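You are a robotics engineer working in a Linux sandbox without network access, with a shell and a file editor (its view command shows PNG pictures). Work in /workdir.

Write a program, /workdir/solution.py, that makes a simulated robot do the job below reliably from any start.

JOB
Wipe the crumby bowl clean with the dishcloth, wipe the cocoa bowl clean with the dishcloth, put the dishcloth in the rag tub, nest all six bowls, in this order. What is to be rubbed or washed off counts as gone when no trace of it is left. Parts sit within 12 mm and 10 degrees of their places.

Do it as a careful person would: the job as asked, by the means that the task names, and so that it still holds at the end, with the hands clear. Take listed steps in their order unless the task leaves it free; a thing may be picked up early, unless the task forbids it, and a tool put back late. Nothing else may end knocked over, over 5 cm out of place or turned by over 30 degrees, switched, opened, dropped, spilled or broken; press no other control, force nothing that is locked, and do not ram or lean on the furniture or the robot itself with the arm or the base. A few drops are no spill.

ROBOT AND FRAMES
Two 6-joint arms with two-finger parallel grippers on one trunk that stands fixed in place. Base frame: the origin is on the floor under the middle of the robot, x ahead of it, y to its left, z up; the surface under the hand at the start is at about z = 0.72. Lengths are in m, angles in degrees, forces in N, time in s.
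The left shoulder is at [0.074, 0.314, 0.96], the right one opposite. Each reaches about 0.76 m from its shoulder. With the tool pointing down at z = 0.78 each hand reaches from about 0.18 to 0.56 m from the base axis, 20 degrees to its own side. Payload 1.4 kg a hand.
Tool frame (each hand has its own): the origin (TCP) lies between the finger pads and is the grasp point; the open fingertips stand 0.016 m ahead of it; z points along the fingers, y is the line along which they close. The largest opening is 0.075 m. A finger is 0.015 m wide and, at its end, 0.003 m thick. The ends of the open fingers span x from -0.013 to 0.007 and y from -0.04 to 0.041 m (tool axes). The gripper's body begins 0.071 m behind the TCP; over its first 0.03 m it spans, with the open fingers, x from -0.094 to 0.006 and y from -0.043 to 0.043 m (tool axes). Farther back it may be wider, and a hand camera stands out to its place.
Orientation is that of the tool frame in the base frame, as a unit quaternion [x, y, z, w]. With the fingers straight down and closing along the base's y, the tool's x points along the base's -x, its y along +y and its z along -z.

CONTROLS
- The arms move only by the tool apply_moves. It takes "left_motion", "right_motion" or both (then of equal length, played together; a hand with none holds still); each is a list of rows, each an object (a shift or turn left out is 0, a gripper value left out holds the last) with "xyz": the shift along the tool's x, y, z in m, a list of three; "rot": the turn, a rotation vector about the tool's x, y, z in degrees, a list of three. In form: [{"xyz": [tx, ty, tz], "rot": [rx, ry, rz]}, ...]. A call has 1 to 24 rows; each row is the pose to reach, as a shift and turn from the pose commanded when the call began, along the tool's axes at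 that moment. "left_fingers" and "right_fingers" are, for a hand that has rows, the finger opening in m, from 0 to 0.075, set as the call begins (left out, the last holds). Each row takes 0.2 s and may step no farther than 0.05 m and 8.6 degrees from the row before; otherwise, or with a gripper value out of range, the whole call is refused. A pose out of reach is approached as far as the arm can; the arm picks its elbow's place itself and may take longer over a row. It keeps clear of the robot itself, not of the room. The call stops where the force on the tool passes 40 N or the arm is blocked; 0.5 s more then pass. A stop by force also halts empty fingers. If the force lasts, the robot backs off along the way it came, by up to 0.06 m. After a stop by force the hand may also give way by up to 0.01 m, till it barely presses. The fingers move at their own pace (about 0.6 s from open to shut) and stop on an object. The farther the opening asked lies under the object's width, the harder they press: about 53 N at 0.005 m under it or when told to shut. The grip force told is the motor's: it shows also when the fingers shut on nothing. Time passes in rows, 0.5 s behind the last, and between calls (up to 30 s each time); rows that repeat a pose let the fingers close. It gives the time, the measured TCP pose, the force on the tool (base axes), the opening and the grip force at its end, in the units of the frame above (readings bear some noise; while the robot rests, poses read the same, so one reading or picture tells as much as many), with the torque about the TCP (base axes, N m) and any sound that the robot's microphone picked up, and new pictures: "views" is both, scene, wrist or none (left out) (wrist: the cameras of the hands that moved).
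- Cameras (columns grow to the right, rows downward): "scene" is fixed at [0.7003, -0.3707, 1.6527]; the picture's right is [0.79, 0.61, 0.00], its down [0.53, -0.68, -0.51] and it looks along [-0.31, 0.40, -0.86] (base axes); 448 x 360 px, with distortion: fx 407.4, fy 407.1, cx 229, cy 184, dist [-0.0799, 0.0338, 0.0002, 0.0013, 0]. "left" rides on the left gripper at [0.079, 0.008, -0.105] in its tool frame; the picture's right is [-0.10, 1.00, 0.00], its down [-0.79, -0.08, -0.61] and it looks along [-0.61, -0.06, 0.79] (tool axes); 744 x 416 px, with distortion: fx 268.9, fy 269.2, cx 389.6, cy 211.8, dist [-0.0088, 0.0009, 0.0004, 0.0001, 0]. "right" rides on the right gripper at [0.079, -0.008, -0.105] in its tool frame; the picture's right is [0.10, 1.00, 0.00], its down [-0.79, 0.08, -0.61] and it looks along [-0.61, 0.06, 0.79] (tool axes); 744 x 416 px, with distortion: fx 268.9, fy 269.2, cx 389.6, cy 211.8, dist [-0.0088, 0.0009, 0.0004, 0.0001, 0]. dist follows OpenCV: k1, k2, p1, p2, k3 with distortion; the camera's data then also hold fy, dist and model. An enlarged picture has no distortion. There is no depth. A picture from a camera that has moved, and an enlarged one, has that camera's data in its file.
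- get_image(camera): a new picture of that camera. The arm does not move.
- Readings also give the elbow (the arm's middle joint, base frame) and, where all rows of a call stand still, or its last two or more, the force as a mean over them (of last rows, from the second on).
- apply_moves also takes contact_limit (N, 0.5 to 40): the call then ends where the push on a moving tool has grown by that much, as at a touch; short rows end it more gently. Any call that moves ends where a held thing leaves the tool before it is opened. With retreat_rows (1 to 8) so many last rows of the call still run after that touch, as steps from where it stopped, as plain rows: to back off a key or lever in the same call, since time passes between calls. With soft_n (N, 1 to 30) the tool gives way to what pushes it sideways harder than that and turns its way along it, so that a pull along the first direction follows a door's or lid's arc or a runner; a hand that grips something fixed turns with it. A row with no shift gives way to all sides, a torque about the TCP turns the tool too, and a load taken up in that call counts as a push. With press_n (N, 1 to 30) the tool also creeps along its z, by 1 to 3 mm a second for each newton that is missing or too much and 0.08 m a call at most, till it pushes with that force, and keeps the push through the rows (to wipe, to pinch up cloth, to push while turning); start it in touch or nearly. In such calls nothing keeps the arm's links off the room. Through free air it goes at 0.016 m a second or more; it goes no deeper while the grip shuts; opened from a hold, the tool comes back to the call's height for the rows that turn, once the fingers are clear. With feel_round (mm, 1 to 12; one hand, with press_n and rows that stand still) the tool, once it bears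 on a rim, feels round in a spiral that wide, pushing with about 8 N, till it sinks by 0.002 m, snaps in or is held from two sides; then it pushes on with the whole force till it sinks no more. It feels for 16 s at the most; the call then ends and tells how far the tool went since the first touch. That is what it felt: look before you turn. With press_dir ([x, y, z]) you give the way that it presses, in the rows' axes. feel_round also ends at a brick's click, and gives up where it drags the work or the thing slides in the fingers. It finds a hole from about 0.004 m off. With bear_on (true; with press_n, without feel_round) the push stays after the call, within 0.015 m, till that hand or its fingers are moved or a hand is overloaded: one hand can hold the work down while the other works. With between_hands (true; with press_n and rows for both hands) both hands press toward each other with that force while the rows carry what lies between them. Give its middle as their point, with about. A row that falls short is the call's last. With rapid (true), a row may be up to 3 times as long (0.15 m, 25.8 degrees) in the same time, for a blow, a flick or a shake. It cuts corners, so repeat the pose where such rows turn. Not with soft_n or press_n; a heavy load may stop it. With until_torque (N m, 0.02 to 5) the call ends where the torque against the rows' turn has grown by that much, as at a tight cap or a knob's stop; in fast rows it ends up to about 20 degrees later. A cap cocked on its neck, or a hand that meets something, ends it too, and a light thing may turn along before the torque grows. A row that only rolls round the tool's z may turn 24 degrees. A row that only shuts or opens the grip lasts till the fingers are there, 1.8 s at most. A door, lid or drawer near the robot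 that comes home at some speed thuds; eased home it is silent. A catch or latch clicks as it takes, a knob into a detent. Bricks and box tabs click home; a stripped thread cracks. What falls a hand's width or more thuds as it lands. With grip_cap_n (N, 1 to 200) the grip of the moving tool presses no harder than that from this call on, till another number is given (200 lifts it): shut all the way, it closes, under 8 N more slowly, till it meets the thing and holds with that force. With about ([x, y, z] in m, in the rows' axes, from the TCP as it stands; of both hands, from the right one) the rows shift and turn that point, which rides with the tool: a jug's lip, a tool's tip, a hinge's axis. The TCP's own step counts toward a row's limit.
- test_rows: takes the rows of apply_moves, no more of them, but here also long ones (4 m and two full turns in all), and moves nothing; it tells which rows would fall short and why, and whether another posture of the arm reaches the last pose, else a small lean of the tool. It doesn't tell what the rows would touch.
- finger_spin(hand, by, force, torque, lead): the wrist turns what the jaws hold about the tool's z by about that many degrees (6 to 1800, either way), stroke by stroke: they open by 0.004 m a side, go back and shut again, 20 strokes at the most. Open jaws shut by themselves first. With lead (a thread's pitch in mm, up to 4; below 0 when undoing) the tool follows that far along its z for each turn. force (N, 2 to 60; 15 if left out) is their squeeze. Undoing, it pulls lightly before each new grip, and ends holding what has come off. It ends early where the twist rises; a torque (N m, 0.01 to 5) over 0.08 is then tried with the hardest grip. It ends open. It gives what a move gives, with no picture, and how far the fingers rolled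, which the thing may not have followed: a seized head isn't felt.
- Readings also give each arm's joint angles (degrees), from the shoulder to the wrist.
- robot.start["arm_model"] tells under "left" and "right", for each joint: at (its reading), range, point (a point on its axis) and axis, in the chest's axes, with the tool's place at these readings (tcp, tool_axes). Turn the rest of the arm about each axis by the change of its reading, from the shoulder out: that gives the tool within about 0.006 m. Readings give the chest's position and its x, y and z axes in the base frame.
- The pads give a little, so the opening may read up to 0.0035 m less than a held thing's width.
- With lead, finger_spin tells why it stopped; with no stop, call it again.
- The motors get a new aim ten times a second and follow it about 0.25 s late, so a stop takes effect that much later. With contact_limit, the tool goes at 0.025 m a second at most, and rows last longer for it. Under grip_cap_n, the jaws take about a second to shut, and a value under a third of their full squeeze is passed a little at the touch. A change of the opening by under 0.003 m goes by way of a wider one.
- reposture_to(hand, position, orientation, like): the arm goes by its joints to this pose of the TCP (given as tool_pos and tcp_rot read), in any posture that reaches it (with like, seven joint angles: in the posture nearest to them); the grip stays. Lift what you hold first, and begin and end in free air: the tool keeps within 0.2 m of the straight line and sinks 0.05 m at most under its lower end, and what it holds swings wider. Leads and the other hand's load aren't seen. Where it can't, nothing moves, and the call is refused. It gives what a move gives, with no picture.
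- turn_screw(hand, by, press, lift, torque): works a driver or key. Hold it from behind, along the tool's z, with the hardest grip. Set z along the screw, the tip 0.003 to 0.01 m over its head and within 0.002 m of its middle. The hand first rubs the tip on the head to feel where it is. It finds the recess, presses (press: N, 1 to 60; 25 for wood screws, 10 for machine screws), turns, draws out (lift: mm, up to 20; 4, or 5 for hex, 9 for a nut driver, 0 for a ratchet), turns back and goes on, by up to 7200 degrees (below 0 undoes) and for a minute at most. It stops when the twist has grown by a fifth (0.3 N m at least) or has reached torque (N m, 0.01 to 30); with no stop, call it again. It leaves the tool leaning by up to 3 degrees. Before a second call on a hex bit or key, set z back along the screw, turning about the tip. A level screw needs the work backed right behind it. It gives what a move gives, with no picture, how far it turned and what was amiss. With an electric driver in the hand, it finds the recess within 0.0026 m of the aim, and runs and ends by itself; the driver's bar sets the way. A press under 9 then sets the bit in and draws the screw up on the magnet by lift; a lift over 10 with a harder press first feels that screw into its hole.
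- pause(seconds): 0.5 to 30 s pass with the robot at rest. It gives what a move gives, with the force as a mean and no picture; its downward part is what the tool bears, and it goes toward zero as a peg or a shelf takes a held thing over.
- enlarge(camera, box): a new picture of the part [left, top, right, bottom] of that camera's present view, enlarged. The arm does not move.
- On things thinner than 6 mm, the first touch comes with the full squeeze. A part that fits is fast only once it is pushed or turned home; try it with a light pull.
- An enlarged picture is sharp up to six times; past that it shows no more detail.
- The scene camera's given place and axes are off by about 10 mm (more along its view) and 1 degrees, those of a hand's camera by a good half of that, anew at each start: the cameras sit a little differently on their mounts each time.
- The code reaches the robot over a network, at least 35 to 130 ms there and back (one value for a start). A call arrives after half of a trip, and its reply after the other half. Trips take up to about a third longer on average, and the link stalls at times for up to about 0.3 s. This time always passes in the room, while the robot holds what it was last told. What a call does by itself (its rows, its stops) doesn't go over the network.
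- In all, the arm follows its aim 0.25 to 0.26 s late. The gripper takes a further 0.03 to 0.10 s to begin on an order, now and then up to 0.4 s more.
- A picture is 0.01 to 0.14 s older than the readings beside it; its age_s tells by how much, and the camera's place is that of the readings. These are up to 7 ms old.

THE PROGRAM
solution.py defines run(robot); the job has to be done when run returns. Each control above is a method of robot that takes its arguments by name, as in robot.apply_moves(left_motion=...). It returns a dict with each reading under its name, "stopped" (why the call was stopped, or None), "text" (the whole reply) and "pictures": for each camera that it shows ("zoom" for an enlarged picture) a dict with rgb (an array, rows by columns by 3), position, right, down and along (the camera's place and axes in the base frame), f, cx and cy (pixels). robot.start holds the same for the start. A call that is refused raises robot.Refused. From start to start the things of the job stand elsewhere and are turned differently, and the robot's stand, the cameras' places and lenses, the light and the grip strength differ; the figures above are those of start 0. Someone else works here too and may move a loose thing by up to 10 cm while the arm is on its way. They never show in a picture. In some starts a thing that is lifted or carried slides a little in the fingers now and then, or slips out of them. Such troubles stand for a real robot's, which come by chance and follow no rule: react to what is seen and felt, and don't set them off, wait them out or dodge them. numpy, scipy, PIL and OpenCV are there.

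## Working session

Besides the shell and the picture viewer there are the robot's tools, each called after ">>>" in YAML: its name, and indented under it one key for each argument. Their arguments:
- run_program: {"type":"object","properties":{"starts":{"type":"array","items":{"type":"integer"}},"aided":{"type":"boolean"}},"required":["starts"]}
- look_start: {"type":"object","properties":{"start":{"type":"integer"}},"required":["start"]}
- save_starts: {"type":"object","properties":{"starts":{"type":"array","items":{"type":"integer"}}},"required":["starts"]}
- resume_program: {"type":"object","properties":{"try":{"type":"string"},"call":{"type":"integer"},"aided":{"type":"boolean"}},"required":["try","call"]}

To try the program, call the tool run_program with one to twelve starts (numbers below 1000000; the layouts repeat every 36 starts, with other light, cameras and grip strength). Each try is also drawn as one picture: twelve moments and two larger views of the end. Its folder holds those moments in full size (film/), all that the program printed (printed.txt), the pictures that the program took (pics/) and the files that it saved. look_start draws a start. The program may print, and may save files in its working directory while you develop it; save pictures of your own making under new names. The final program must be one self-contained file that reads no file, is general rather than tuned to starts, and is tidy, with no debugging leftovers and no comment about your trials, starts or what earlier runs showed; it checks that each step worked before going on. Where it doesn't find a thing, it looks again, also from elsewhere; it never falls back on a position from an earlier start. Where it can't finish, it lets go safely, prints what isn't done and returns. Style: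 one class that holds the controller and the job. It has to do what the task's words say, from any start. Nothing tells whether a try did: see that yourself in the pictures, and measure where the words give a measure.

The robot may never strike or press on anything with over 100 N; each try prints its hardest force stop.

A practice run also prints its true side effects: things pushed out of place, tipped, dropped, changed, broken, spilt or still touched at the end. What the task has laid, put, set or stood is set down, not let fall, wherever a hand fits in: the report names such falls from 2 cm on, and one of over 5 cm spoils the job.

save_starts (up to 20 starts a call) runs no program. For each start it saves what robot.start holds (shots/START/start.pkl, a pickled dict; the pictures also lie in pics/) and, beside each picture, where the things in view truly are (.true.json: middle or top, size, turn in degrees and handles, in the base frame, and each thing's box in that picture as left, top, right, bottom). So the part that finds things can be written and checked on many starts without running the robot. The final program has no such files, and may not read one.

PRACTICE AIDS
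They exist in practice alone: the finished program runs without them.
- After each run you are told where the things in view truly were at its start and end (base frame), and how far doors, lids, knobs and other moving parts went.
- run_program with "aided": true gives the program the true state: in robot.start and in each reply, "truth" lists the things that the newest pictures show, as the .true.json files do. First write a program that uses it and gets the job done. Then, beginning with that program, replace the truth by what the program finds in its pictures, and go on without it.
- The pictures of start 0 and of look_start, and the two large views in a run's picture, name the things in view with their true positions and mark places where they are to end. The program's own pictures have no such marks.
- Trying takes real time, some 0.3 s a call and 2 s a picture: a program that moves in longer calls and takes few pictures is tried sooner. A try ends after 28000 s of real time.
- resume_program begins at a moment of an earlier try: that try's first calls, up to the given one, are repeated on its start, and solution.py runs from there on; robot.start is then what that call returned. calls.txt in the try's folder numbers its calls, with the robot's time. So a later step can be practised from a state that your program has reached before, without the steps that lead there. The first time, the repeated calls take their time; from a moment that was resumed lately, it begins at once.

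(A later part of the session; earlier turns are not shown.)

```bash
cd /workdir; ls; ls runs; wc -l src/*.py; cat src/1_geo.py
```

```text
__pycache__
dev
pics
runs
shots
solution.py
src
src_v1
start0
002_start1
004_start0
005_start0
006_start0
007_start0
007_start10
007_start2
008_start0
008_start10
008_start17
008_start2
009_start0
009_start10
009_start17
009_start2
009_start23
009_start5
  175 src/1_geo.py
  295 src/2_vis.py
  934 src/3_job.py
 1404 total
"""Wipes two soiled bowls with the dishcloth, puts the cloth in the rag tub and nests six bowls.

Things are found with the hand cameras: a vessel by its rolled rim, the cloth by its colour.
A pose is a pair (position, rotation matrix) in the base frame.
"""
from types import SimpleNamespace

import cv2
import numpy as np
from scipy.spatial import ConvexHull
from scipy.spatial.transform import Rotation

UP = np.array([0.0, 0.0, 1.0])
TABLE = 0.72

CRUMBY, COCOA, TUB, CLOTH = "crumby bowl", "cocoa bowl", "rag tub", "dishcloth"
LARGE, MEDIUM, SMALL, TINY = (f"{size} prep bowl" for size in ("large", "medium", "small", "tiny"))
BOWLS = (CRUMBY, COCOA, LARGE, MEDIUM, SMALL, TINY)
VESSELS = BOWLS + (TUB,)
RADIUS = dict(zip(VESSELS + (CLOTH,), (0.1105, 0.0955, 0.0815, 0.0675, 0.0545, 0.0415, 0.074, 0.07)))
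HEIGHT = dict(zip(VESSELS + (CLOTH,), (0.059, 0.054, 0.050, 0.046, 0.041, 0.036, 0.075, 0.015)))
FLARE = dict(zip(BOWLS, np.radians((32, 30, 28, 25, 21, 17))))  # the wall's lean under the rim
BITE = dict(zip(BOWLS, (0.019, 0.018, 0.017, 0.016, 0.015, 0.015)))  # fingertips below the rim
FLOOR_SHARE = 0.52  # a bowl's flat floor against its rim
SHEET = 0.002  # thickness of a bowl's floor
BEAD = 0.002  # radius of the roll at a rim

SHOULDER = {"left": np.array([0.06, 0.3, 0.96]), "right": np.array([0.06, -0.3, 0.96])}
OTHER = {"left": "right", "right": "left"}
SHOULDER_OFFSET, UPPER_ARM, FOREARM, ELBOW_BEND = 0.02, 0.264, 0.2522, 0.2405
WRIST_LINK, HAND_LENGTH, HAND_OFFSET, FINGERTIP = 0.074, 0.1663, 0.044, 0.016
JOINT_LOW = np.radians([-100, -70, 14, -88, -88, -118])
JOINT_HIGH = np.radians([100, 118, 165, 88, 88, 118])
JOINT_LAG = np.radians([0.2, 0.85, 0.55, 0.55, 0.6, 0.45])  # friction holds a joint this far back
PLATFORM_FRONT, PLATFORM_BOTTOM, PLATFORM_TOP = 0.17, 0.82, 0.895


# ---------------------------------------------------------------- geometry

def turn(vector):
    return cv2.Rodrigues(np.asarray(vector, float))[0]


def turn_vector(matrix):
    return Rotation.from_matrix(matrix).as_rotvec()


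def unit(vector):
    return vector / (np.linalg.norm(vector, axis=-1, keepdims=True) + 1e-12)


def level(vector):
    return np.array([vector[0], vector[1], 0.0])


def apart(a, b):
    return float(np.hypot(a[0] - b[0], a[1] - b[1]))


def heading(angle):
    return np.array([np.cos(angle), np.sin(angle), 0.0])


def ring(count):
    angle = np.linspace(0, 2 * np.pi, count, endpoint=False)
    return np.column_stack([np.cos(angle), np.sin(angle), np.zeros(count)])


def righting(normal):
    """The smallest turn that points this direction straight up, as a rotation vector."""
    return unit(np.cross(normal, UP)) * np.arccos(np.clip(normal[2], -1, 1))


def rim_height(name):
    return TABLE + HEIGHT[name] - BEAD


def pointing_down(yaw=0.0, lean=0.0, outward=(1.0, 0.0, 0.0)):
    """Fingers down, turned by yaw, then swung by lean so that they point more outward."""
    return turn(np.cross(outward, UP) * lean) @ turn(UP * yaw) @ np.diag([-1.0, 1.0, -1.0])


def rim_grip(name, centre, azimuth, side, lean):
    """Pose with one finger inside and one outside the wall of a level bowl with this rim centre."""
    out = heading(azimuth)
    along = -(np.cos(lean) * UP + np.sin(lean) * out)
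    closing = side * (np.cos(lean) * out - np.sin(lean) * UP)
    top = centre + out * (RADIUS[name] - 1.5 * BEAD) + UP * BEAD
    return top + along * (BITE[name] - FINGERTIP), np.column_stack([np.cross(closing, along), closing, along])


def shifted(pose, shift):
    return pose[0] + shift, pose[1]


def backed(pose, distance):
    return shifted(pose, -distance * pose[1][:, 2])


def line(start, end, step=0.04, turn_step=0.12):
    """Evenly spaced poses after start, up to end."""
    spin = turn_vector(start[1].T @ end[1])
    count = int(max(np.linalg.norm(end[0] - start[0]) / step, np.linalg.norm(spin) / turn_step)) + 1
    return [(start[0] + (end[0] - start[0]) * t, start[1] @ turn(spin * t)) for t in np.arange(1, count + 1) / count]


def posture(hand, pose):
    """Joint angles for a pose, the arm's length to spare, and the two wrist points."""
    position, rotation = pose
    along = rotation[:, 2]
    wrist = position - HAND_LENGTH * along - HAND_OFFSET * rotation[:, 0]
    reach = wrist - SHOULDER[hand]
    azimuth = np.arctan2(reach[1], reach[0])
    out, side = heading(azimuth), heading(azimuth + np.pi / 2)
    pitch = np.arctan2(-along[2], along @ out)
    link = WRIST_LINK * (np.cos(pitch) * out - np.sin(pitch) * UP)
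    ahead, above = (reach - link) @ out - SHOULDER_OFFSET, (reach - link)[2]
    spare = UPPER_ARM + FOREARM - np.hypot(ahead, above)
    span = UPPER_ARM + FOREARM - min(max(spare, 1e-6), 0.48)
    shoulder = (np.pi / 2 - np.arctan2(above, ahead)
                - np.arccos((UPPER_ARM ** 2 + span ** 2 - FOREARM ** 2) / (2 * UPPER_ARM * span)))
    elbow = ELBOW_BEND + np.arccos((span ** 2 - UPPER_ARM ** 2 - FOREARM ** 2) / (2 * UPPER_ARM * FOREARM))
    unrolled = -np.sin(pitch) * out - np.cos(pitch) * UP
    angles = np.array([azimuth, shoulder, elbow, pitch - shoulder - elbow + np.pi / 2,
                       np.arcsin(np.clip(along @ side, -1, 1)),
                       np.arctan2(-unrolled @ rotation[:, 1], unrolled @ rotation[:, 0])])
    return SimpleNamespace(angles=angles, spare=spare, wrist=wrist, knuckle=wrist - link,
                           motor=wrist - 0.05 * unrolled)


def pose_of(hand, angles):
    azimuth, shoulder, elbow, bend, swing, roll = angles
    out, side = heading(azimuth), heading(azimuth + np.pi / 2)
    forearm, pitch = shoulder + elbow - ELBOW_BEND, shoulder + elbow + bend - np.pi / 2
    link = np.cos(pitch) * out - np.sin(pitch) * UP
    wrist = (SHOULDER[hand] + SHOULDER_OFFSET * out + WRIST_LINK * link
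             + UPPER_ARM * (np.sin(shoulder) * out + np.cos(shoulder) * UP)
             + FOREARM * (np.sin(forearm) * out + np.cos(forearm) * UP))
    along = np.cos(swing) * link + np.sin(swing) * side
    across = turn(along * roll) @ (-np.sin(pitch) * out - np.cos(pitch) * UP)
    return (wrist + HAND_LENGTH * along + HAND_OFFSET * across,
            np.column_stack([across, np.cross(along, across), along]))


def freedom(hand, pose):
    """Degrees left to the nearest joint stop; the arm's full stretch counts 1 degree to 2 mm."""
    arm = posture(hand, pose)
    stops = np.minimum(arm.angles - JOINT_LOW, JOINT_HIGH - arm.angles)
    stops[2] = JOINT_HIGH[2] - arm.angles[2]
    return min(np.degrees(stops.min()), arm.spare * 500)


def sweep(hand, start, end):
    """Like line, but the hand turns the way its joints allow, and keeps within their reach."""
    first, last = posture(hand, start).angles, posture(hand, end).angles
    fine = [(start[0] + (end[0] - start[0]) * t, pose_of(hand, first + (last - first) * t)[1])
            for t in np.linspace(0, 1, 9)]
    spin = sum(np.linalg.norm(turn_vector(a[1].T @ b[1])) for a, b in zip(fine, fine[1:]))
    count = int(max(np.linalg.norm(end[0] - start[0]) / 0.04, spin / 0.125)) + 1
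    return [(start[0] + (end[0] - start[0]) * t, pose_of(hand, first + (last - first) * t)[1])
            for t in np.arange(1, count + 1) / count]


def hand_balls(hand, pose, opening):
    """Balls (centres and radii) that stand in for the fingers, the camera and the wrist."""
    local = [[x, side * (opening / 2 + 0.003 + 0.027 * share), FINGERTIP - 0.078 * share, 0.0]
             for share in (0.2, 0.4, 0.6, 0.8, 1.0) for side in (-1, 1)
             for x in (0.007 - 0.011 * share, -0.013 - 0.05 * share)]
    local += [[x, y, -0.072, 0.0] for x in (0.006, -0.044, -0.094) for y in (-0.045, 0.0, 0.045)]
    local = np.array(local + [[0.085, 0.0, -0.107, 0.018], [0.04, 0.0, -0.115, 0.012]])
    arm = posture(hand, pose)
    return (np.vstack([pose[0] + local[:, :3] @ pose[1].T, arm.wrist, arm.knuckle, arm.motor]),
            np.r_[local[:, 3], 0.05, 0.05, 0.04])
```

```bash
cd /workdir; cat src/2_vis.py
```

```text
# ---------------------------------------------------------------- pictures

def make_view(picture):
    """A picture with its camera, its edges (double-angle form, length 0 to 1) and its sharp slopes."""
    view = SimpleNamespace(
        rgb=picture["rgb"], eye=np.array(picture["position"], float),
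        axes=np.array([picture["right"], picture["down"], picture["along"]], float),
        f=np.array([picture["f"], picture.get("fy", picture["f"])]),
        centre=np.array([picture["cx"], picture["cy"]]),
        dist=np.array(picture.get("dist", np.zeros(5)), float))
    view.pivot = view.eye
    view.clear = np.zeros(view.rgb.shape[:2], np.uint8)
    view.clear[2:-2, 2:-2] = 1
    grey = np.log(view.rgb.astype(np.float32).mean(axis=2) + 15)
    fine = cv2.GaussianBlur(grey, (0, 0), 0.8) - cv2.GaussianBlur(grey, (0, 0), 3.0)
    gx, gy = cv2.Scharr(fine, -1, 1, 0) / 32, cv2.Scharr(fine, -1, 0, 1) / 32
    power = gx * gx + gy * gy
    local = cv2.GaussianBlur(power, (0, 0), 3.0)
    floor = max(0.006, 2.2 * float(np.sqrt(np.percentile(power, 30))))
    view.edges = np.dstack([gx * gx - gy * gy, 2 * gx * gy]) / (power + 0.6 * local + floor ** 2)[..., None]
    colour = np.log(view.rgb.astype(np.float32) + 12)
    shades = np.dstack([colour.mean(axis=2), 2.5 * (colour[..., 2] - colour[..., 0])])
    sharp = cv2.GaussianBlur(shades, (0, 0), 0.8) - cv2.GaussianBlur(shades, (0, 0), 2.2)
    view.slopes = np.dstack([cv2.Scharr(sharp, -1, 1, 0), cv2.Scharr(sharp, -1, 0, 1)]) / 32
    return view


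def project(view, points):
    local = (points - view.eye) @ view.axes.T
    depth = np.maximum(local[..., 2], 1e-3)
    x, y = np.clip(local[..., 0] / depth, -2, 2), np.clip(local[..., 1] / depth, -2, 2)
    k1, k2, p1, p2, _ = view.dist
    r2 = x * x + y * y
    gain = 1 + r2 * (k1 + r2 * k2)
    return view.centre + view.f * np.stack([x * gain + 2 * p1 * x * y + p2 * (r2 + 2 * x * x),
                                            y * gain + 2 * p2 * x * y + p1 * (r2 + 2 * y * y)], -1)


def rays(view, pixels):
    matrix = np.array([[view.f[0], 0, view.centre[0]], [0, view.f[1], view.centre[1]], [0, 0, 1]])
    flat = cv2.undistortPoints(np.asarray(pixels, float).reshape(-1, 1, 2), matrix, view.dist)[:, 0]
    return unit(np.column_stack([flat, np.ones(len(flat))]) @ view.axes)


def sample(image, pixels):
    grid = pixels.reshape(-1, pixels.shape[-2], 2).astype(np.float32)
    parts = [cv2.remap(image, grid[i:i + 30000], None, cv2.INTER_LINEAR) for i in range(0, len(grid), 30000)]
    return np.concatenate(parts).reshape(pixels.shape[:-1] + image.shape[2:])


def on_plane(view, pixels, height):
    direction = rays(view, pixels)
    return view.eye + direction * ((height - view.eye[2]) / np.minimum(direction[:, 2], -0.05))[:, None]


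def hide(view, points, margin=0):
    """Takes the outline of these points out of the part of the picture that is searched."""
    hull = cv2.convexHull(project(view, points).astype(np.int32))
    cv2.fillConvexPoly(view.clear, hull, 0)
    if margin:
        cv2.polylines(view.clear, [hull], True, 0, 2 * margin)


def hide_gripper(view, pose, opening):
    half = opening / 2
    finger = np.array([[0.008, half - 0.002, 0.017], [0.008, half + 0.006, 0.017], [-0.015, half - 0.002, 0.016],
                       [-0.004, half + 0.030, -0.045], [-0.004, half + 0.034, -0.066],
                       [-0.06, half - 0.002, -0.06], [-0.06, half + 0.032, -0.066]])
    body = np.array([[x, y, -0.06] for x in (-0.006, -0.2) for y in (-0.06, 0.06)])
    for part in (finger, finger * [1, -1, 1], body):
        hide(view, pose[0] + part @ pose[1].T)


def find_tip(grey, near):
    """Pixel of the dark fingertip that points up near the expected pixel."""
    u, v = np.round(near).astype(int)
    patch = cv2.GaussianBlur(grey[v - 35:v + 55, u - 55:u + 55], (0, 0), 0.8)
    dark, light = np.percentile(patch[55:], 12), np.percentile(patch[:45], 60)
    mask = (patch < dark + 0.42 * (light - dark)).astype(np.uint8)
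    labels = cv2.connectedComponents(cv2.morphologyEx(mask, cv2.MORPH_OPEN, np.ones((3, 3))))[1]
    bottom = labels[-1][labels[-1] > 0]
    if not len(bottom):
        return None
    rows, columns = np.nonzero(labels == np.bincount(bottom).argmax())
    top = rows <= rows.min() + 2
    if rows.min() == 0 or np.ptp(columns[top]) > 10:
        return None
    return np.array([u - 55 + columns[top].mean(), v - 35 + rows.min()])


def outline(view, points):
    """Pixels of closed curves and their outward normals in the picture."""
    pixels = project(view, points)
    along = unit(np.roll(pixels, -1, -2) - np.roll(pixels, 1, -2))
    return pixels, np.stack([-along[..., 1], along[..., 0]], -1)


def agreement(edges, pixels, normals):
    field = sample(edges, pixels)
    nx, ny = normals[..., 0], normals[..., 1]
    return field[..., 0] * (nx * nx - ny * ny) + 2 * field[..., 1] * nx * ny


def tilted(points, tilt, pivot):
    """Points of a level world in the frame of the readings, which is tilted about pivot."""
    return (points - pivot) @ turn([tilt[0], tilt[1], 0.0]) + pivot


def rim_points(rims, count):
    """Middle lines of rims, which are rows of offset (x, y, z) and radius."""
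    return rims[:, None, :3] + (rims[:, None, 3:] - BEAD) * ring(count)


def lone_rim(name):
    return np.array([[0.0, 0.0, 0.0, RADIUS[name]]])


def rim_frame(view, points):
    """Pixels, normals and pixels to the millimetre along rims, each as one flat list."""
    pixels, normals = outline(view, points)
    across = unit(np.cross(np.roll(points, -1, -2) - np.roll(points, 1, -2), points - view.eye))
    scale = np.abs(((project(view, points + 0.001 * across) - pixels) * normals).sum(-1)).clip(0.5, 10)
    return pixels.reshape(-1, 1, 2), normals.reshape(-1, 1, 2), scale.reshape(-1, 1)


def band_match(view, pixels, normals, scale):
    """How much each place across a line, in quarter millimetres, looks like the middle of a rim.

    A rim is a light band with a sharp outer edge. Three points along the line give one row.
    """
    places = pixels + (np.arange(-64, 65) / 4 * scale)[..., None] * normals
    seen = (sample(view.clear, places) > 0).reshape(-1, 3, 129).all(axis=1)
    slopes = sample(view.slopes, places)
    slopes = slopes[..., :2] * normals[..., :1] + slopes[..., 2:] * normals[..., 1:]
    slopes = (slopes.reshape(-1, 3, 129, 2).mean(axis=1) * seen[..., None]).astype(np.float32)
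    power = (slopes ** 2).sum(axis=-1)
    norm = power + 6 * cv2.blur(power, (49, 3)) + 0.004 ** 2
    light, blue = slopes[..., 0] / np.sqrt(norm), slopes[..., 1] / np.sqrt(norm)
    match = (np.roll(power / norm + 0.35 * blue, -8, 1) - 0.3 * np.roll(cv2.blur(light, (5, 1)), -7, 1)
             + 0.4 * np.roll(cv2.blur(light, (13, 1)), 7, 1))
    usual = (match * seen).sum(axis=1, keepdims=True) / (seen.sum(axis=1, keepdims=True) + 1)
    return np.where(np.roll(seen, -8, 1), match - usual, 0).astype(np.float32), seen[:, 56:73].all(axis=1)


def fit_rims(view, rims, start, prior, spread, pivot, reach):
    """Fits the centre and tilt of a set of rims, by trials that narrow down from within reach of start.

    The tilt is about pivot (the hand's own error), or without one about the centre.
    """
    state, chance = np.array(start, float), np.random.default_rng(0)
    circles = rim_points(rims, 300 if len(rims) < 3 else 150)

    def points(values):
        return tilted(values[:3] + circles, values[3:], values[:3] if pivot is None else pivot)

    for span in (1000 * reach, 2.0):
        pixels, normals, scale = rim_frame(view, points(state))
        match, seen = band_match(view, pixels, normals, scale)
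        effect = np.hstack([((project(view, points(state + 1e-4 * axis)).reshape(-1, 1, 2) - pixels) * normals).sum(2)
                            for axis in np.eye(5)]) / (1e-4 * scale)
        effect = effect[1::3]
        firmness = effect[seen].T @ effect[seen] / max(seen.sum(), 1) + np.diag((0.5 * span / spread) ** 2)
        best, width = np.zeros((1, 5)), span / 4
        for blur, keep in ((0.25 * span, 30), (0.15 * span, 12), (0.1 * span, 6)):
            steps = chance.normal(size=(len(best), 2400 // len(best), 5)) @ np.linalg.cholesky(np.linalg.inv(firmness)).T
            trials = np.vstack([best, (best[:, None] + width * steps).reshape(-1, 5)])
            columns = np.rint(4 * trials @ effect.T).clip(-52, 52).astype(np.int32) + 64
            soft = cv2.GaussianBlur(match, (0, 0), 2.8 * blur, sigmaY=0.01)
            merit = soft.take(columns + 129 * np.arange(len(soft), dtype=np.int32)).mean(axis=1)
            order = np.argsort(0.003 * (((state + trials - prior) / spread) ** 2).sum(axis=1) - merit)
            best, fitness, width = trials[order[:keep]], merit[order[0]], 0.35 * blur
        state = state + best[0]
    pixels, normals, scale = (part[1::3] for part in rim_frame(view, points(state)))
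    band = pixels + (np.linspace(-2.6, 2.6, 9) * scale)[..., None] * normals
    strength = np.linalg.norm(sample(view.edges, band), axis=-1)
    aligned = (agreement(view.edges, band, normals) / (strength + 1e-6)).clip(0) ** 8
    support = np.clip((strength * (1.3 * aligned - 0.3)).mean(axis=1) / 0.25, -1, 1) @ seen
    surprise = float((((state - prior) / spread)[2:] ** 2).sum())
    score = (0.5 * support + 0.8 * len(seen) * fitness) / max(seen.sum(), 0.3 * len(seen))
    return SimpleNamespace(centre=state[:3], tilt=state[3:], rim=points(state)[0, ::3], seen=seen.mean(),
                           normal=turn([*state[3:], 0.0])[2], score=score - 0.025 * surprise)


def find_rims(view, rims, near, span, doubt=(0.007, 0.05), tilt=(0.0, 0.0), loose=False, count=5):
    """Fits, best first, of a set of rims within span of a guessed centre.

    doubt is that of the height and of the tilt; loose rims may be tilted by themselves.
    """
    distance, radius = np.linalg.norm(near - view.eye), rims[0, 3]
    step = float(np.clip(distance * 0.016, 0.0025, 0.0055))
    axis = np.arange(-int(span / step), int(span / step) + 1) * step
    flat = near + np.stack(np.meshgrid(axis, axis, [0.0], indexing="ij"), -1)[:, :, 0]
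    scale_doubt = (doubt[0] + doubt[1] * apart(near, view.pivot)) / max(view.eye[2] - near[2], 0.05)
    layers = int(np.clip(round(1.5 * scale_doubt * radius / step), 0, 3))
    depths = np.arange(-layers, layers + 1)[:, None] * step / radius
    centres = flat[:, :, None] + depths * (flat - view.eye)[:, :, None]
    edges = cv2.GaussianBlur(view.edges * view.clear[..., None], (0, 0), max(0.8, 0.55 * step * view.f[0] / distance))
    circles = rim_points(rims, 36 if len(rims) < 3 else 20)
    scores = np.full(centres.shape[:3], -1.0, np.float32)
    framed = (np.abs(project(view, flat) - view.centre) < 1.15 * view.centre).all(axis=-1) | (span < 0.05)
    for index in np.flatnonzero(framed.any(axis=1)):
        row = centres[index, framed[index]][..., None, None, :]
        pixels, normals = outline(view, tilted(row + circles, tilt, row if loose else view.pivot))
        seen = sample(view.clear, pixels) > 0
        scores[index, framed[index]] = ((agreement(edges, pixels, normals) * seen).sum(axis=(-1, -2))
                                        / np.maximum(seen.sum(axis=(-1, -2)), 0.55 * circles.size / 3))
    best = scores.max(axis=2)
    peaks = sorted(map(tuple, np.argwhere(best >= cv2.dilate(best, np.ones((3, 3))))), key=lambda at: -best[at])
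    spread = np.array([0.2, 0.2, doubt[0], doubt[1], doubt[1]])
    fits = [fit_rims(view, rims, np.r_[centres[at][scores[at].argmax()], tilt], np.r_[flat[at], tilt], spread,
                     None if loose else view.pivot, 0.009) for at in peaks[:count]]
    return sorted(fits, key=lambda fit: -fit.score)


def whiteness(view, fit):
    """How light the duller parts inside a rim are against the picture: over 1 for the tub, under it for steel."""
    grey = view.rgb.astype(np.float32).mean(axis=2)
    middle = fit.rim.mean(axis=0)
    pixels = np.array([project(view, middle + (fit.rim - middle) * share) for share in (0.55, 0.65, 0.75, 0.85)])
    seen = sample(view.clear, pixels) > 0
    return np.percentile(sample(grey, pixels)[seen], 20) / np.median(grey) if seen.any() else 1.0


def find_vessels(view, names):
    """The vessels that a wide view shows, as fits by name; a floor inside a rim is not taken for one."""
    fits = []
    for name in names:
        for fit in find_rims(view, lone_rim(name), level(view.eye + 0.15 * view.axes[2]) + UP * rim_height(name), 0.32):
            if fit.score > 0.45 and fit.seen > 0.45:
                light = whiteness(view, fit)
                fit.score -= np.clip(1.5 * (1 - light if name == TUB else light - 1), 0, 0.3)
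                fit.name, fit.outline = name, project(view, fit.rim).astype(np.float32)
                fits += [fit] * bool(fit.score > 0.45)
    kept = []
    for fit in sorted(fits, key=lambda fit: -fit.score):
        if all(np.linalg.norm(fit.outline - other.outline, axis=1).mean() > 0.2 * np.ptp(fit.outline, axis=0).mean()
               for other in kept):
            kept.append(fit)
    found = {}
    for fit in kept:
        middle = tuple(map(float, fit.outline.mean(0)))
        if not any(cv2.pointPolygonTest(other.outline, middle, False) > 0
                   and cv2.contourArea(other.outline) > cv2.contourArea(fit.outline) for other in kept):
            found.setdefault(fit.name, fit)
    return found


def cloth_mask(view):
    """Pixels as red as the cloth, clean or soiled; crumbs, card and floor are yellower."""
    colour = np.log(cv2.GaussianBlur(view.rgb, (0, 0), 1.0).astype(np.float32) + 6)
    red, yellow = colour[..., 0] - colour[..., 1], colour[..., 1] - colour[..., 2]
    red, yellow = red - np.median(red), yellow - np.median(yellow)
    mask = ((red - 0.7 * np.maximum(yellow, 0) > 0.2) & (colour[..., 0] > 3.5)).astype(np.uint8)
    mask = cv2.morphologyEx(mask, cv2.MORPH_OPEN, np.ones((3, 3)))
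    return cv2.morphologyEx(mask, cv2.MORPH_CLOSE, cv2.getStructuringElement(cv2.MORPH_ELLIPSE, (13, 13)))


def find_cloth(view, height=TABLE + 0.008):
    """The largest cloth-coloured patch, laid out on the plane at this height, or None."""
    patches = []
    for contour in cv2.findContours(cloth_mask(view), cv2.RETR_EXTERNAL, cv2.CHAIN_APPROX_NONE)[0]:
        if cv2.contourArea(contour) < 200:
            continue
        pixels = contour[:, 0].astype(float)
        edge = on_plane(view, pixels, height)
        flat = (edge[:, :2] * 1000).astype(np.float32)
        moments = cv2.moments(flat)
        centre = np.array([moments["m10"], moments["m01"], 0.0]) / max(moments["m00"], 1.0) / 1000
        if 1500 < moments["m00"] < 45000 and apart(centre, view.eye) < 1.4 * (view.eye[2] - height):
            whole = sample(cv2.erode(view.clear, np.ones((5, 5))), pixels[None]).mean()
            patches.append(SimpleNamespace(centre=centre, edge=edge, area=moments["m00"] * 1e-6, whole=whole,
                                           yaw=np.radians(cv2.minAreaRect(flat)[2])))
    return max(patches, key=lambda patch: patch.area, default=None)


def find_traces(view, name, fit):
    """Specks on a bowl's floor as offsets from its middle, and the share of the floor in sight."""
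    scale, reach = 0.0004, RADIUS[name] * FLOOR_SHARE
    axis = np.arange(-reach - 0.008, reach + 0.008, scale)
    offsets = np.stack(np.meshgrid(axis, axis, [0.0]), -1)[:, :, 0]
    floor = fit.centre - UP * (HEIGHT[name] - BEAD - SHEET)
    pixels = project(view, tilted(floor + offsets, fit.tilt, view.pivot))
    inside = np.linalg.norm(offsets, axis=-1) < reach
    usable = inside & (cv2.erode(sample(view.clear, pixels), np.ones((9, 9))) > 0)
    colour = np.log(cv2.GaussianBlur(sample(view.rgb.astype(np.float32), pixels), (0, 0), 1.3) + 10)
    strokes = [np.ones((1, 19)), np.ones((19, 1)), np.eye(15), np.eye(15)[::-1]]
    marked = np.zeros_like(usable)
    for channel, least in ((colour.mean(axis=2), 0.035), (colour[..., 2] - colour[..., 0], 0.035)):
        depth = np.min([cv2.morphologyEx(channel, cv2.MORPH_BLACKHAT, stroke.astype(np.uint8))
                        for stroke in strokes], axis=0)
        marked |= depth > max(least, 3 * np.percentile(depth[inside], 80))
    marked = cv2.morphologyEx((marked & usable).astype(np.uint8), cv2.MORPH_OPEN, np.ones((2, 2))) > 0
    return offsets[marked], usable.sum() / inside.sum()
```

```bash
cd /workdir; sed -n 1,420p src/3_job.py
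```

```text
# ---------------------------------------------------------------- controller and job

class BowlJob:
    """Drives the two arms, keeps a map of the things on the table and does the steps in order."""

    STEPS = ("wipe the crumby bowl", "wipe the cocoa bowl", "put the dishcloth in the rag tub", "nest the bowls")
    LOOKOUTS = (  # x, y to the hand's own side, z, yaw towards that side, lean
        (0.25, 0.27, 0.98, 0, -8), (0.44, 0.25, 0.98, 0, 8), (0.58, 0.24, 1.0, 85, 28), (0.32, 0.28, 0.98, 80, 2),
        (0.26, 0.08, 0.97, 0, 0), (0.42, 0.06, 0.96, 0, 14), (0.56, 0.12, 1.0, 70, 28), (0.30, 0.30, 0.93, 0, -12))

    def __init__(self, robot):
        self.robot = robot
        self.reading = robot.start
        self.lead = {hand: np.zeros(6) for hand in SHOULDER}  # joint commands less joint readings
        self.lag = {hand: JOINT_LAG.copy() for hand in SHOULDER}  # the lead that makes each joint slide
        self.mount = {}  # each hand camera's place in its tool frame
        self.holding = dict.fromkeys(SHOULDER)
        self.in_hand = None  # rim centre and axis of the held bowl in the tool frame
        self.place = {}
        self.table_corners = []
        self.side_limits = [-0.40, 0.40]
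        self.nest = {CRUMBY: np.zeros(3)}  # nested bowls, each with its rim's offset from the outermost
        self.wiper = None
        self.steps_done = 0

    def run(self):
        try:
            self.survey(VESSELS + (CLOTH,))
            self.wiper = min(SHOULDER, key=lambda hand: sum(apart(SHOULDER[hand], self.known(name))
                                                            for name in (CLOTH, TUB, CRUMBY, COCOA)))
            for name in (CRUMBY, COCOA):
                self.bring_within_reach(name)
            for name in (CRUMBY, COCOA):
                self.wipe(name)
                self.steps_done += 1
            self.stow_cloth()
            self.steps_done += 1
            self.nest_bowls()
            self.steps_done += 1
        except (RuntimeError, self.robot.Refused) as trouble:
            print(f"Stopped: {trouble}.")
        self.clear_hands()
        left = self.STEPS[self.steps_done:]
        print("Not done: " + "; ".join(left) + "." if left else "All steps are done and checked.")

    def clear_hands(self):
        """Sets down whatever is still held and parks both arms."""
        for hand in sorted(SHOULDER, key=lambda hand: self.holding[hand] is None):
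            try:
                if self.holds(hand):
                    self.put_aside(hand)
                self.park(hand)
            except (RuntimeError, self.robot.Refused) as trouble:
                print(f"The {hand} hand is not parked: {trouble}.")

    # ------------------------------------------------------------ moving

    def pose(self, hand):
        return (np.array(self.reading[f"{hand}_tool_pos"]),
                Rotation.from_quat(self.reading[f"{hand}_tcp_rot"]).as_matrix())

    def opening(self, hand):
        return self.reading[f"{hand}_gripper_width"]

    def holds(self, hand):
        if self.opening(hand) < 0.0012:
            self.holding[hand] = None
        return self.holding[hand] is not None

    def send(self, hand, origin, poses, **options):
        """One call with these poses as rows from origin; true if it ran to its end."""
        rows = [{"xyz": (origin[1].T @ (position - origin[0])).tolist(),
                 "rot": np.degrees(turn_vector(origin[1].T @ rotation)).tolist()} for position, rotation in poses]
        self.reading = self.robot.apply_moves(**{f"{hand}_motion": rows}, **options)
        return not self.reading["stopped"] and not any("out of reach" in key for key in self.reading)

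    def move(self, hand, path, fingers=None, touching=False):
        """Follows a path, leading each joint by its friction; true if it got to the end.

        If the path may end in a touch, what the command then lies beyond the hand is kept in mind.
        """
        angles, lag = posture(hand, self.pose(hand)).angles, self.lag[hand]
        command = pose_of(hand, angles + self.lead[hand])
        rows, senses = [command], []
        for pose in path:
            previous, angles = angles, posture(hand, pose).angles
            sense = np.clip((angles - previous) / 0.002, -1, 1)
            aim = np.clip(angles + lag * sense, JOINT_LOW + 0.02, JOINT_HIGH - 0.02)
            added = line(rows[-1], pose_of(hand, aim), 0.049, 0.147)
            rows += added
            senses += [sense] * len(added)
        rows = rows[1:]
        options = {} if fingers is None else {f"{hand}_fingers": fingers}
        size = int(np.ceil(len(rows) / np.ceil(len(rows) / 20)))
        for first in range(0, len(rows), size):
            part, sense = rows[first:first + size], senses[first:first + size][-1]
            before = posture(hand, self.pose(hand)).angles
            if not self.send(hand, command, part, **options):
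                self.lead[hand] = np.zeros(6)
                return False
            angles, command = posture(hand, self.pose(hand)).angles, part[-1]
            lead = posture(hand, command).angles - angles
            if not touching:
                sliding = (np.abs(sense) == 1) & (np.abs(angles - before) > 0.006)
                reversing = sliding & (self.lead[hand] * sense < -0.9 * lag) & (self.holding[hand] not in BOWLS)
                lag += 0.15 * reversing * np.clip(lead * sense - lag, -JOINT_LAG, JOINT_LAG)
                lead = np.where(sliding, lag * sense, np.clip(lead, -lag, lag))
            self.lead[hand] = lead
        return True

    def go(self, hand, pose, step=0.04, **options):
        return self.move(hand, line(self.pose(hand), pose, step), **options)

    def grip(self, hand, opening):
        pose = self.pose(hand)
        self.send(hand, pose, [pose] * 2, **{f"{hand}_fingers": opening})

    def press(self, hand, force, path, **options):
        """Follows a level path while pushing straight down."""
        origin = self.pose(hand)
        arrived = self.send(hand, origin, path, press_n=force, press_dir=(-origin[1][2]).tolist(), **options)
        pose = self.pose(hand)
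        self.lead[hand] = posture(hand, shifted(pose, -0.011 * UP)).angles - posture(hand, pose).angles
        return arrived

    def clearance(self, hand, pose, opening, ignore=(), inside=None):
        """Least gap between the hand and what is known round it; inside names a vessel it may enter."""
        points, radii = hand_balls(hand, pose, opening)
        x, y, z = points.T
        gaps = [z - TABLE + 0.01, y - self.side_limits[0], self.side_limits[1] - y,
                np.maximum(x - PLATFORM_FRONT, np.maximum(z - PLATFORM_TOP, PLATFORM_BOTTOM - z))]
        for name, place in self.place.items():
            if name in ignore or name == CLOTH or name in self.holding.values():
                continue
            out, above = np.hypot(x - place[0], y - place[1]) - RADIUS[name], z - TABLE - HEIGHT[name]
            if name == inside:
                flare = FLARE.get(name, 0.15)
                gaps.append(np.where(above > 0, np.hypot(out, above),
                                     np.abs(out * np.cos(flare) - above * np.sin(flare))) - BEAD)
            else:
                gaps.append(np.maximum(out, above))
        others, sizes = hand_balls(OTHER[hand], self.parked(OTHER[hand]), 0.03)
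        gaps.append((np.linalg.norm(points[:, None] - others[-12:], axis=2) - sizes[-12:]).min(1) - 0.03)
        return float((np.min(gaps, axis=0) - radii).min())

    def strain(self, hand, poses, opening, **around):
        """How awkward the worst of these poses is: about 1 is tight, 10 and more cannot be done."""
        free = min(freedom(hand, pose) for pose in poses)
        if free < 1.5:
            return 11.5 - free
        gap = min(self.clearance(hand, pose, opening, **around) for pose in poses)
        if gap < 0.002:
            return 10.0 + (0.002 - gap) * 200
        return 2 * max(0.0, 1 - free / 18) ** 2 + 2 * max(0.0, 1 - gap / 0.03) ** 2

    def travel(self, hand, goal, fingers=None):
        """Takes the hand, empty or with the cloth, to a pose by a way that is clear."""
        if not np.allclose(self.pose(OTHER[hand])[0], self.parked(OTHER[hand])[0], atol=0.03):
            self.park(OTHER[hand])
        for _ in range(3):
            if self.move(hand, self.route(hand, goal, fingers), fingers):
                return
            if "held thing" not in str(self.reading["stopped"]):
                self.go(hand, backed(self.pose(hand), 0.02))
        raise RuntimeError(f"the {hand} hand cannot get where it has to go")

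    def route(self, hand, goal, fingers):
        start = self.pose(hand)
        opening = max(self.opening(hand), fingers or 0.0)
        lowest = 0.87 if self.holding[hand] == CLOTH else 0.845
        middle = SHOULDER[hand] + [0.29, -0.2 * SHOULDER[hand][1], -0.02], pointing_down(0, 0.1)
        routes = []
        for rank, (height, via) in enumerate([(lowest, []), (0.89, []), (0.93, []), (lowest, [middle]),
                                              (0.92, [middle])]):
            ends = [shifted(pose, UP * max(0.0, height - pose[0][2])) for pose in (start, goal)]
            stations = [start] + [ends[0]] * int(height - start[0][2] > 0.008) + via
            stations += [ends[1]] * int(height - goal[0][2] > 0.008) + [goal]
            path = [pose for a, b in zip(stations, stations[1:]) for pose in sweep(hand, a, b)]
            cost = self.strain(hand, path[1:-1] or path, opening) + 0.15 * rank
            routes.append((cost, rank, path))
            if cost < 2.2:
                break
        return min(routes)[2]

    @staticmethod
    def parked(hand):
        return SHOULDER[hand] + [0.16, 0.0, 0.02], pointing_down()

    def park(self, hand):
        goal = self.parked(hand)
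        for _ in range(3):
            if np.allclose(self.pose(hand)[0], goal[0], atol=0.02) or self.move(hand, self.route(hand, goal, None)):
                return
        raise RuntimeError(f"the {hand} hand cannot get out of the way")

    # ------------------------------------------------------------ looking

    def snapshot(self, hand):
        return self.robot.get_image(camera=hand)["pictures"][hand], self.pose(hand), self.opening(hand)

    def calibrate(self, hand, shots):
        """Finds the camera's true place on the hand from where the open fingertips show."""
        picture, pose, opening = shots[-1]
        view = make_view(picture)
        tips = np.array([[0.005, side * (opening / 2 + 0.0015), FINGERTIP] for side in (-1, 1)])
        greys = np.array([shot[0]["rgb"].mean(axis=2) for shot in shots], np.float32)
        stated, mounts = pose[1].T @ (view.eye - pose[0]), []
        for grey in (greys.mean(axis=0), greys.max(axis=0), *greys):
            pixels = [find_tip(grey, near) for near in project(view, pose[0] + tips @ pose[1].T)]
            if all(pixel is not None for pixel in pixels):
                planes = [np.eye(3) - np.outer(ray, ray) for ray in rays(view, pixels) @ pose[1]]
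                mount = np.linalg.solve(sum(planes), sum(plane @ tip for plane, tip in zip(planes, tips)))
                if np.linalg.norm(planes[0] @ (tips[0] - mount)) < 0.0015 and np.abs(mount - stated).max() < 0.025:
                    mounts.append(mount)
        self.mount[hand] = np.median(mounts, axis=0) if mounts else stated

    def view_of(self, hand, shot):
        picture, pose, opening = shot
        view = make_view(picture)
        view.eye, view.pivot = pose[0] + pose[1] @ self.mount[hand], pose[0]
        hide_gripper(view, pose, opening)
        if self.holding[hand] == CLOTH:
            view.clear[cv2.dilate(cloth_mask(view), np.ones((7, 7))) > 0] = 0
        return view

    def look(self, hand):
        return self.view_of(hand, self.snapshot(hand))

    def survey(self, wanted):
        """Looks over the table from one lookout after another till the wanted things are well seen."""
        sightings = []
        for first in range(0, len(self.LOOKOUTS), 2):
            for hand in sorted(SHOULDER, key=lambda hand: abs(self.pose(hand)[0][1])):
                if self.holding[hand] in BOWLS or self.holding[OTHER[hand]] in BOWLS:
                    continue
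                shots, side = [], np.sign(SHOULDER[hand][1])
                for x, y, z, yaw, lean in self.LOOKOUTS[first:first + 2]:
                    self.travel(hand, (np.array([x, side * y, z]), pointing_down(*np.radians([side * yaw, lean]))))
                    shots.append(self.snapshot(hand))
                if hand not in self.mount:
                    self.calibrate(hand, [(self.robot.start["pictures"][hand],)] + shots)
                for shot in shots:
                    sightings += self.things_in(self.view_of(hand, shot), hand)
            found = {}
            for worth, name, place in sorted(sightings, key=lambda sighting: -sighting[0]):
                if name not in found and all(apart(place, there) > 0.6 * (RADIUS[name] + RADIUS[other])
                                             for other, (_, there) in found.items() if CLOTH not in (name, other)):
                    found[name] = worth, place
            if all(name in found and found[name][0] > 0.5 for name in wanted):
                break
        for name, (_, place) in found.items():
            self.note(name, place)
        if not self.table_corners:
            self.table_corners = [place[:2] + 0.35 * RADIUS[name] * way[:2]
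                                  for name, place in self.place.items() for way in ring(8)]
        return all(name in found for name in wanted)

    def things_in(self, view, hand):
        """Sightings as (worth, name, place); what is seen from straight above is worth most."""
        names = [name for name in VESSELS if not self.nested(name)]
        things = [(fit.score * min(1.0, 0.3 + fit.seen), name, fit.centre)
                  for name, fit in find_vessels(view, names).items()]
        cloth = None if CLOTH in self.holding.values() else find_cloth(view)
        if cloth:
            things.append((min(1.0, cloth.area / 0.006) * (0.3 + 0.6 * cloth.whole), CLOTH, cloth.centre))
        return [(worth - 0.2 * apart(place, view.eye) / (view.eye[2] - TABLE), name, place)
                for worth, name, place in things]

    def note(self, name, place):
        self.place[name] = level(place)
        self.side_limits = [min(self.side_limits[0], place[1] - RADIUS[name] - 0.06),
                            max(self.side_limits[1], min(place[1] + RADIUS[name] + 0.04, self.side_limits[1] + 0.3))]

    def known(self, name):
        if name not in self.place:
            self.search(name)
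        return self.place[name]

    def search(self, name):
        if not self.survey([name]):
            raise RuntimeError(f"the {name} is not to be found")

    def nested(self, name):
        return name != CRUMBY and name in self.nest

    def sight(self, view, name, spans=(0.03, 0.13)):
        """The named vessel, standing level at or near its known place, or None."""
        for span in spans:
            for fit in find_rims(view, lone_rim(name), self.place[name] + UP * rim_height(name), span):
                on_another = any(apart(fit.centre, self.place[other]) < 0.75 * max(RADIUS[other], RADIUS[name])
                                 for other in VESSELS if other != name and other in self.place
                                 and not self.nested(other))
                if (fit.score > 0.48 and fit.seen > 0.4 and not on_another
                        and (name == TUB or whiteness(view, fit) < 1.25)):
                    self.note(name, fit.centre)
                    return fit
        return None

    def nest_rims(self):
        return np.array([[*offset, RADIUS[name]] for name, offset in self.nest.items()])

    def sight_nest(self, view):
        """All rims of the nest as one thing, at or near its known place, or None."""
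        for span in (0.03, 0.13):
            fit = find_rims(view, self.nest_rims(), self.place[CRUMBY] + UP * rim_height(CRUMBY), span)[0]
            if fit.score > 0.45 and fit.seen > 0.25:
                for name in self.nest:
                    self.note(name, fit.centre)
                return fit
        return None

    def outlook(self, hand, point, distance=0.24):
        """The handiest pose from which the hand's camera sees a point from above, clear of the fingers."""
        now, poses = self.pose(hand), []
        outward = unit(level(point - SHOULDER[hand]))
        for yaw in np.radians(np.arange(-120, 121, 20)):
            for lean in np.radians((-15, 0, 12, 24, 36)):
                rotation = pointing_down(np.arctan2(outward[1], outward[0]) + yaw, lean, outward)
                sight_line = rotation @ unit(np.array([-0.33, 0.0, 0.94]))
                pose = point - distance * sight_line - rotation @ self.mount[hand], rotation
                cost = (self.strain(hand, [pose], self.opening(hand)) + 6 * (1 + sight_line[2])
                        + 0.4 * np.linalg.norm(turn_vector(now[1].T @ rotation)) + 100 * max(0, 0.84 - pose[0][2]))
                poses.append((cost, len(poses), pose))
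        return min(poses)[2]

    # ------------------------------------------------------------ the cloth

    def hover_and_sight(self, hand, name, plan):
        """Goes to the pose that plan gives for the vessel's place till the vessel is seen there."""
        for attempt in range(6):
            expected, pose = self.known(name), plan()
            if pose is None:
                return None
            self.travel(hand, pose)
            fit = self.sight(self.look(hand), name)
            if fit is None and attempt % 2 == 0:
                self.travel(hand, self.outlook(hand, expected + UP * rim_height(name), 0.3))
                self.sight(self.look(hand), name) or self.search(name)
            elif fit is None:
                self.search(name)
            elif apart(fit.centre, expected) < 0.03:
                return fit
        raise RuntimeError(f"the {name} cannot be seen from above")

    def pinch_rotation(self, hand, place, yaw, within):
        """The best way to stand on the cloth, with the fingers closing along one of its sides."""
        outward, options = unit(level(place - SHOULDER[hand])), []
        for quarter in range(4):
            for skew in np.radians((0, -15, 15, -30, 30)):
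                for lean in np.radians((0, 8, 16, 24, 34)):
                    rotation = pointing_down(yaw + skew + quarter * np.pi / 2, lean, outward)
                    poses = [(place + UP * (TABLE + lift), rotation) for lift in (0.02, 0.09, 0.14)]
                    cost = (self.strain(hand, poses, 0.06 if within is None else 0.04, inside=within)
                            + 2 * abs(skew) + lean * (3 + 6 * abs(rotation[:, 1] @ outward))
                            + 0.2 * abs(posture(hand, poses[0]).angles[5]))
                    options.append((cost, len(options), rotation))
        cost, _, rotation = min(options)
        if cost > 15:
            raise RuntimeError("the dishcloth is out of reach")
        return rotation

    def pick_cloth(self, hand):
        """Pinches the cloth up by its middle."""
        self.holding[hand] = None
        for _ in range(6):
            self.travel(hand, self.outlook(hand, self.known(CLOTH) + UP * TABLE, 0.27), 0.06)
            cloth = find_cloth(self.look(hand))
            if cloth is None:
                self.search(CLOTH)
                continue
            moved = apart(cloth.centre, self.place[CLOTH])
            self.note(CLOTH, cloth.centre)
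            if moved > 0.04 and cloth.whole < 0.97:
                continue
            within = next((name for name in VESSELS if name in self.place
                           and apart(cloth.centre, self.place[name]) < RADIUS[name] - 0.01), None)
            rotation = self.pinch_rotation(hand, cloth.centre, cloth.yaw, within)
            self.travel(hand, (cloth.centre + UP * (TABLE + 0.10), rotation), 0.06 if within is None else 0.04)
            cloth = find_cloth(self.look(hand))
            if cloth is None or apart(cloth.centre, self.place[CLOTH]) > 0.03:
                self.note(CLOTH, self.place[CLOTH] if cloth is None else cloth.centre)
                continue
            spot = (cloth.centre + self.place[CLOTH]) / 2
            self.go(hand, (spot + UP * (TABLE + 0.032), rotation), 0.02)
            self.press(hand, 6, [self.pose(hand)] * 12)
            self.press(hand, 4, [self.pose(hand)] * 2, **{f"{hand}_fingers": 0.0})
            self.holding[hand] = CLOTH
            self.go(hand, (spot + UP * (TABLE + 0.15), rotation))
            if self.holds(hand):
                return
        raise RuntimeError("the dishcloth cannot be picked up")

    def keep_cloth(self, hand):
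        """True if the cloth was still in the hand; else it is taken up again from where it fell."""
        if self.holds(hand):
            return True
        self.pick_cloth(hand)
        return False

    def cloth_moved(self, hand):
        if self.holding[hand] == CLOTH:
            self.place[CLOTH] = level(self.pose(hand)[0])

    def wipe_pose(self, hand, name, stance, offset, lift):
        """Fingertips at offset from the bowl's middle; a leaning hand swings more than it shifts."""
        yaw, lean = stance
        outward = unit(level(self.place[name] - SHOULDER[hand]))
        rotation = pointing_down(yaw, lean + min(9.0 * lean, 3.0) * (offset @ outward), outward)
        return self.place[name] + offset + UP * (TABLE + 0.005 + lift) - FINGERTIP * rotation[:, 2], rotation

    def wipe_stance(self, hand, name):
        """Yaw and lean with which the hand gets all over the bowl's floor, or None."""
        outward = unit(level(self.place[name] - SHOULDER[hand]))
        offsets = [turn(UP * angle) @ outward * self.stroke_radius(name) for angle in np.arange(4) * np.pi / 2]
        now, options = self.pose(hand)[1], []
        for yaw in np.arctan2(outward[1], outward[0]) + np.radians(np.arange(-105, 106, 15)):
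            for lean in np.radians((0, 7, 14, 20)):
                poses = [self.wipe_pose(hand, name, (yaw, lean), offset, 0.0) for offset in offsets]
                poses.append(self.wipe_pose(hand, name, (yaw, lean), np.zeros(3), 0.11))
                cost = self.strain(hand, poses, 0.005, inside=name)
```

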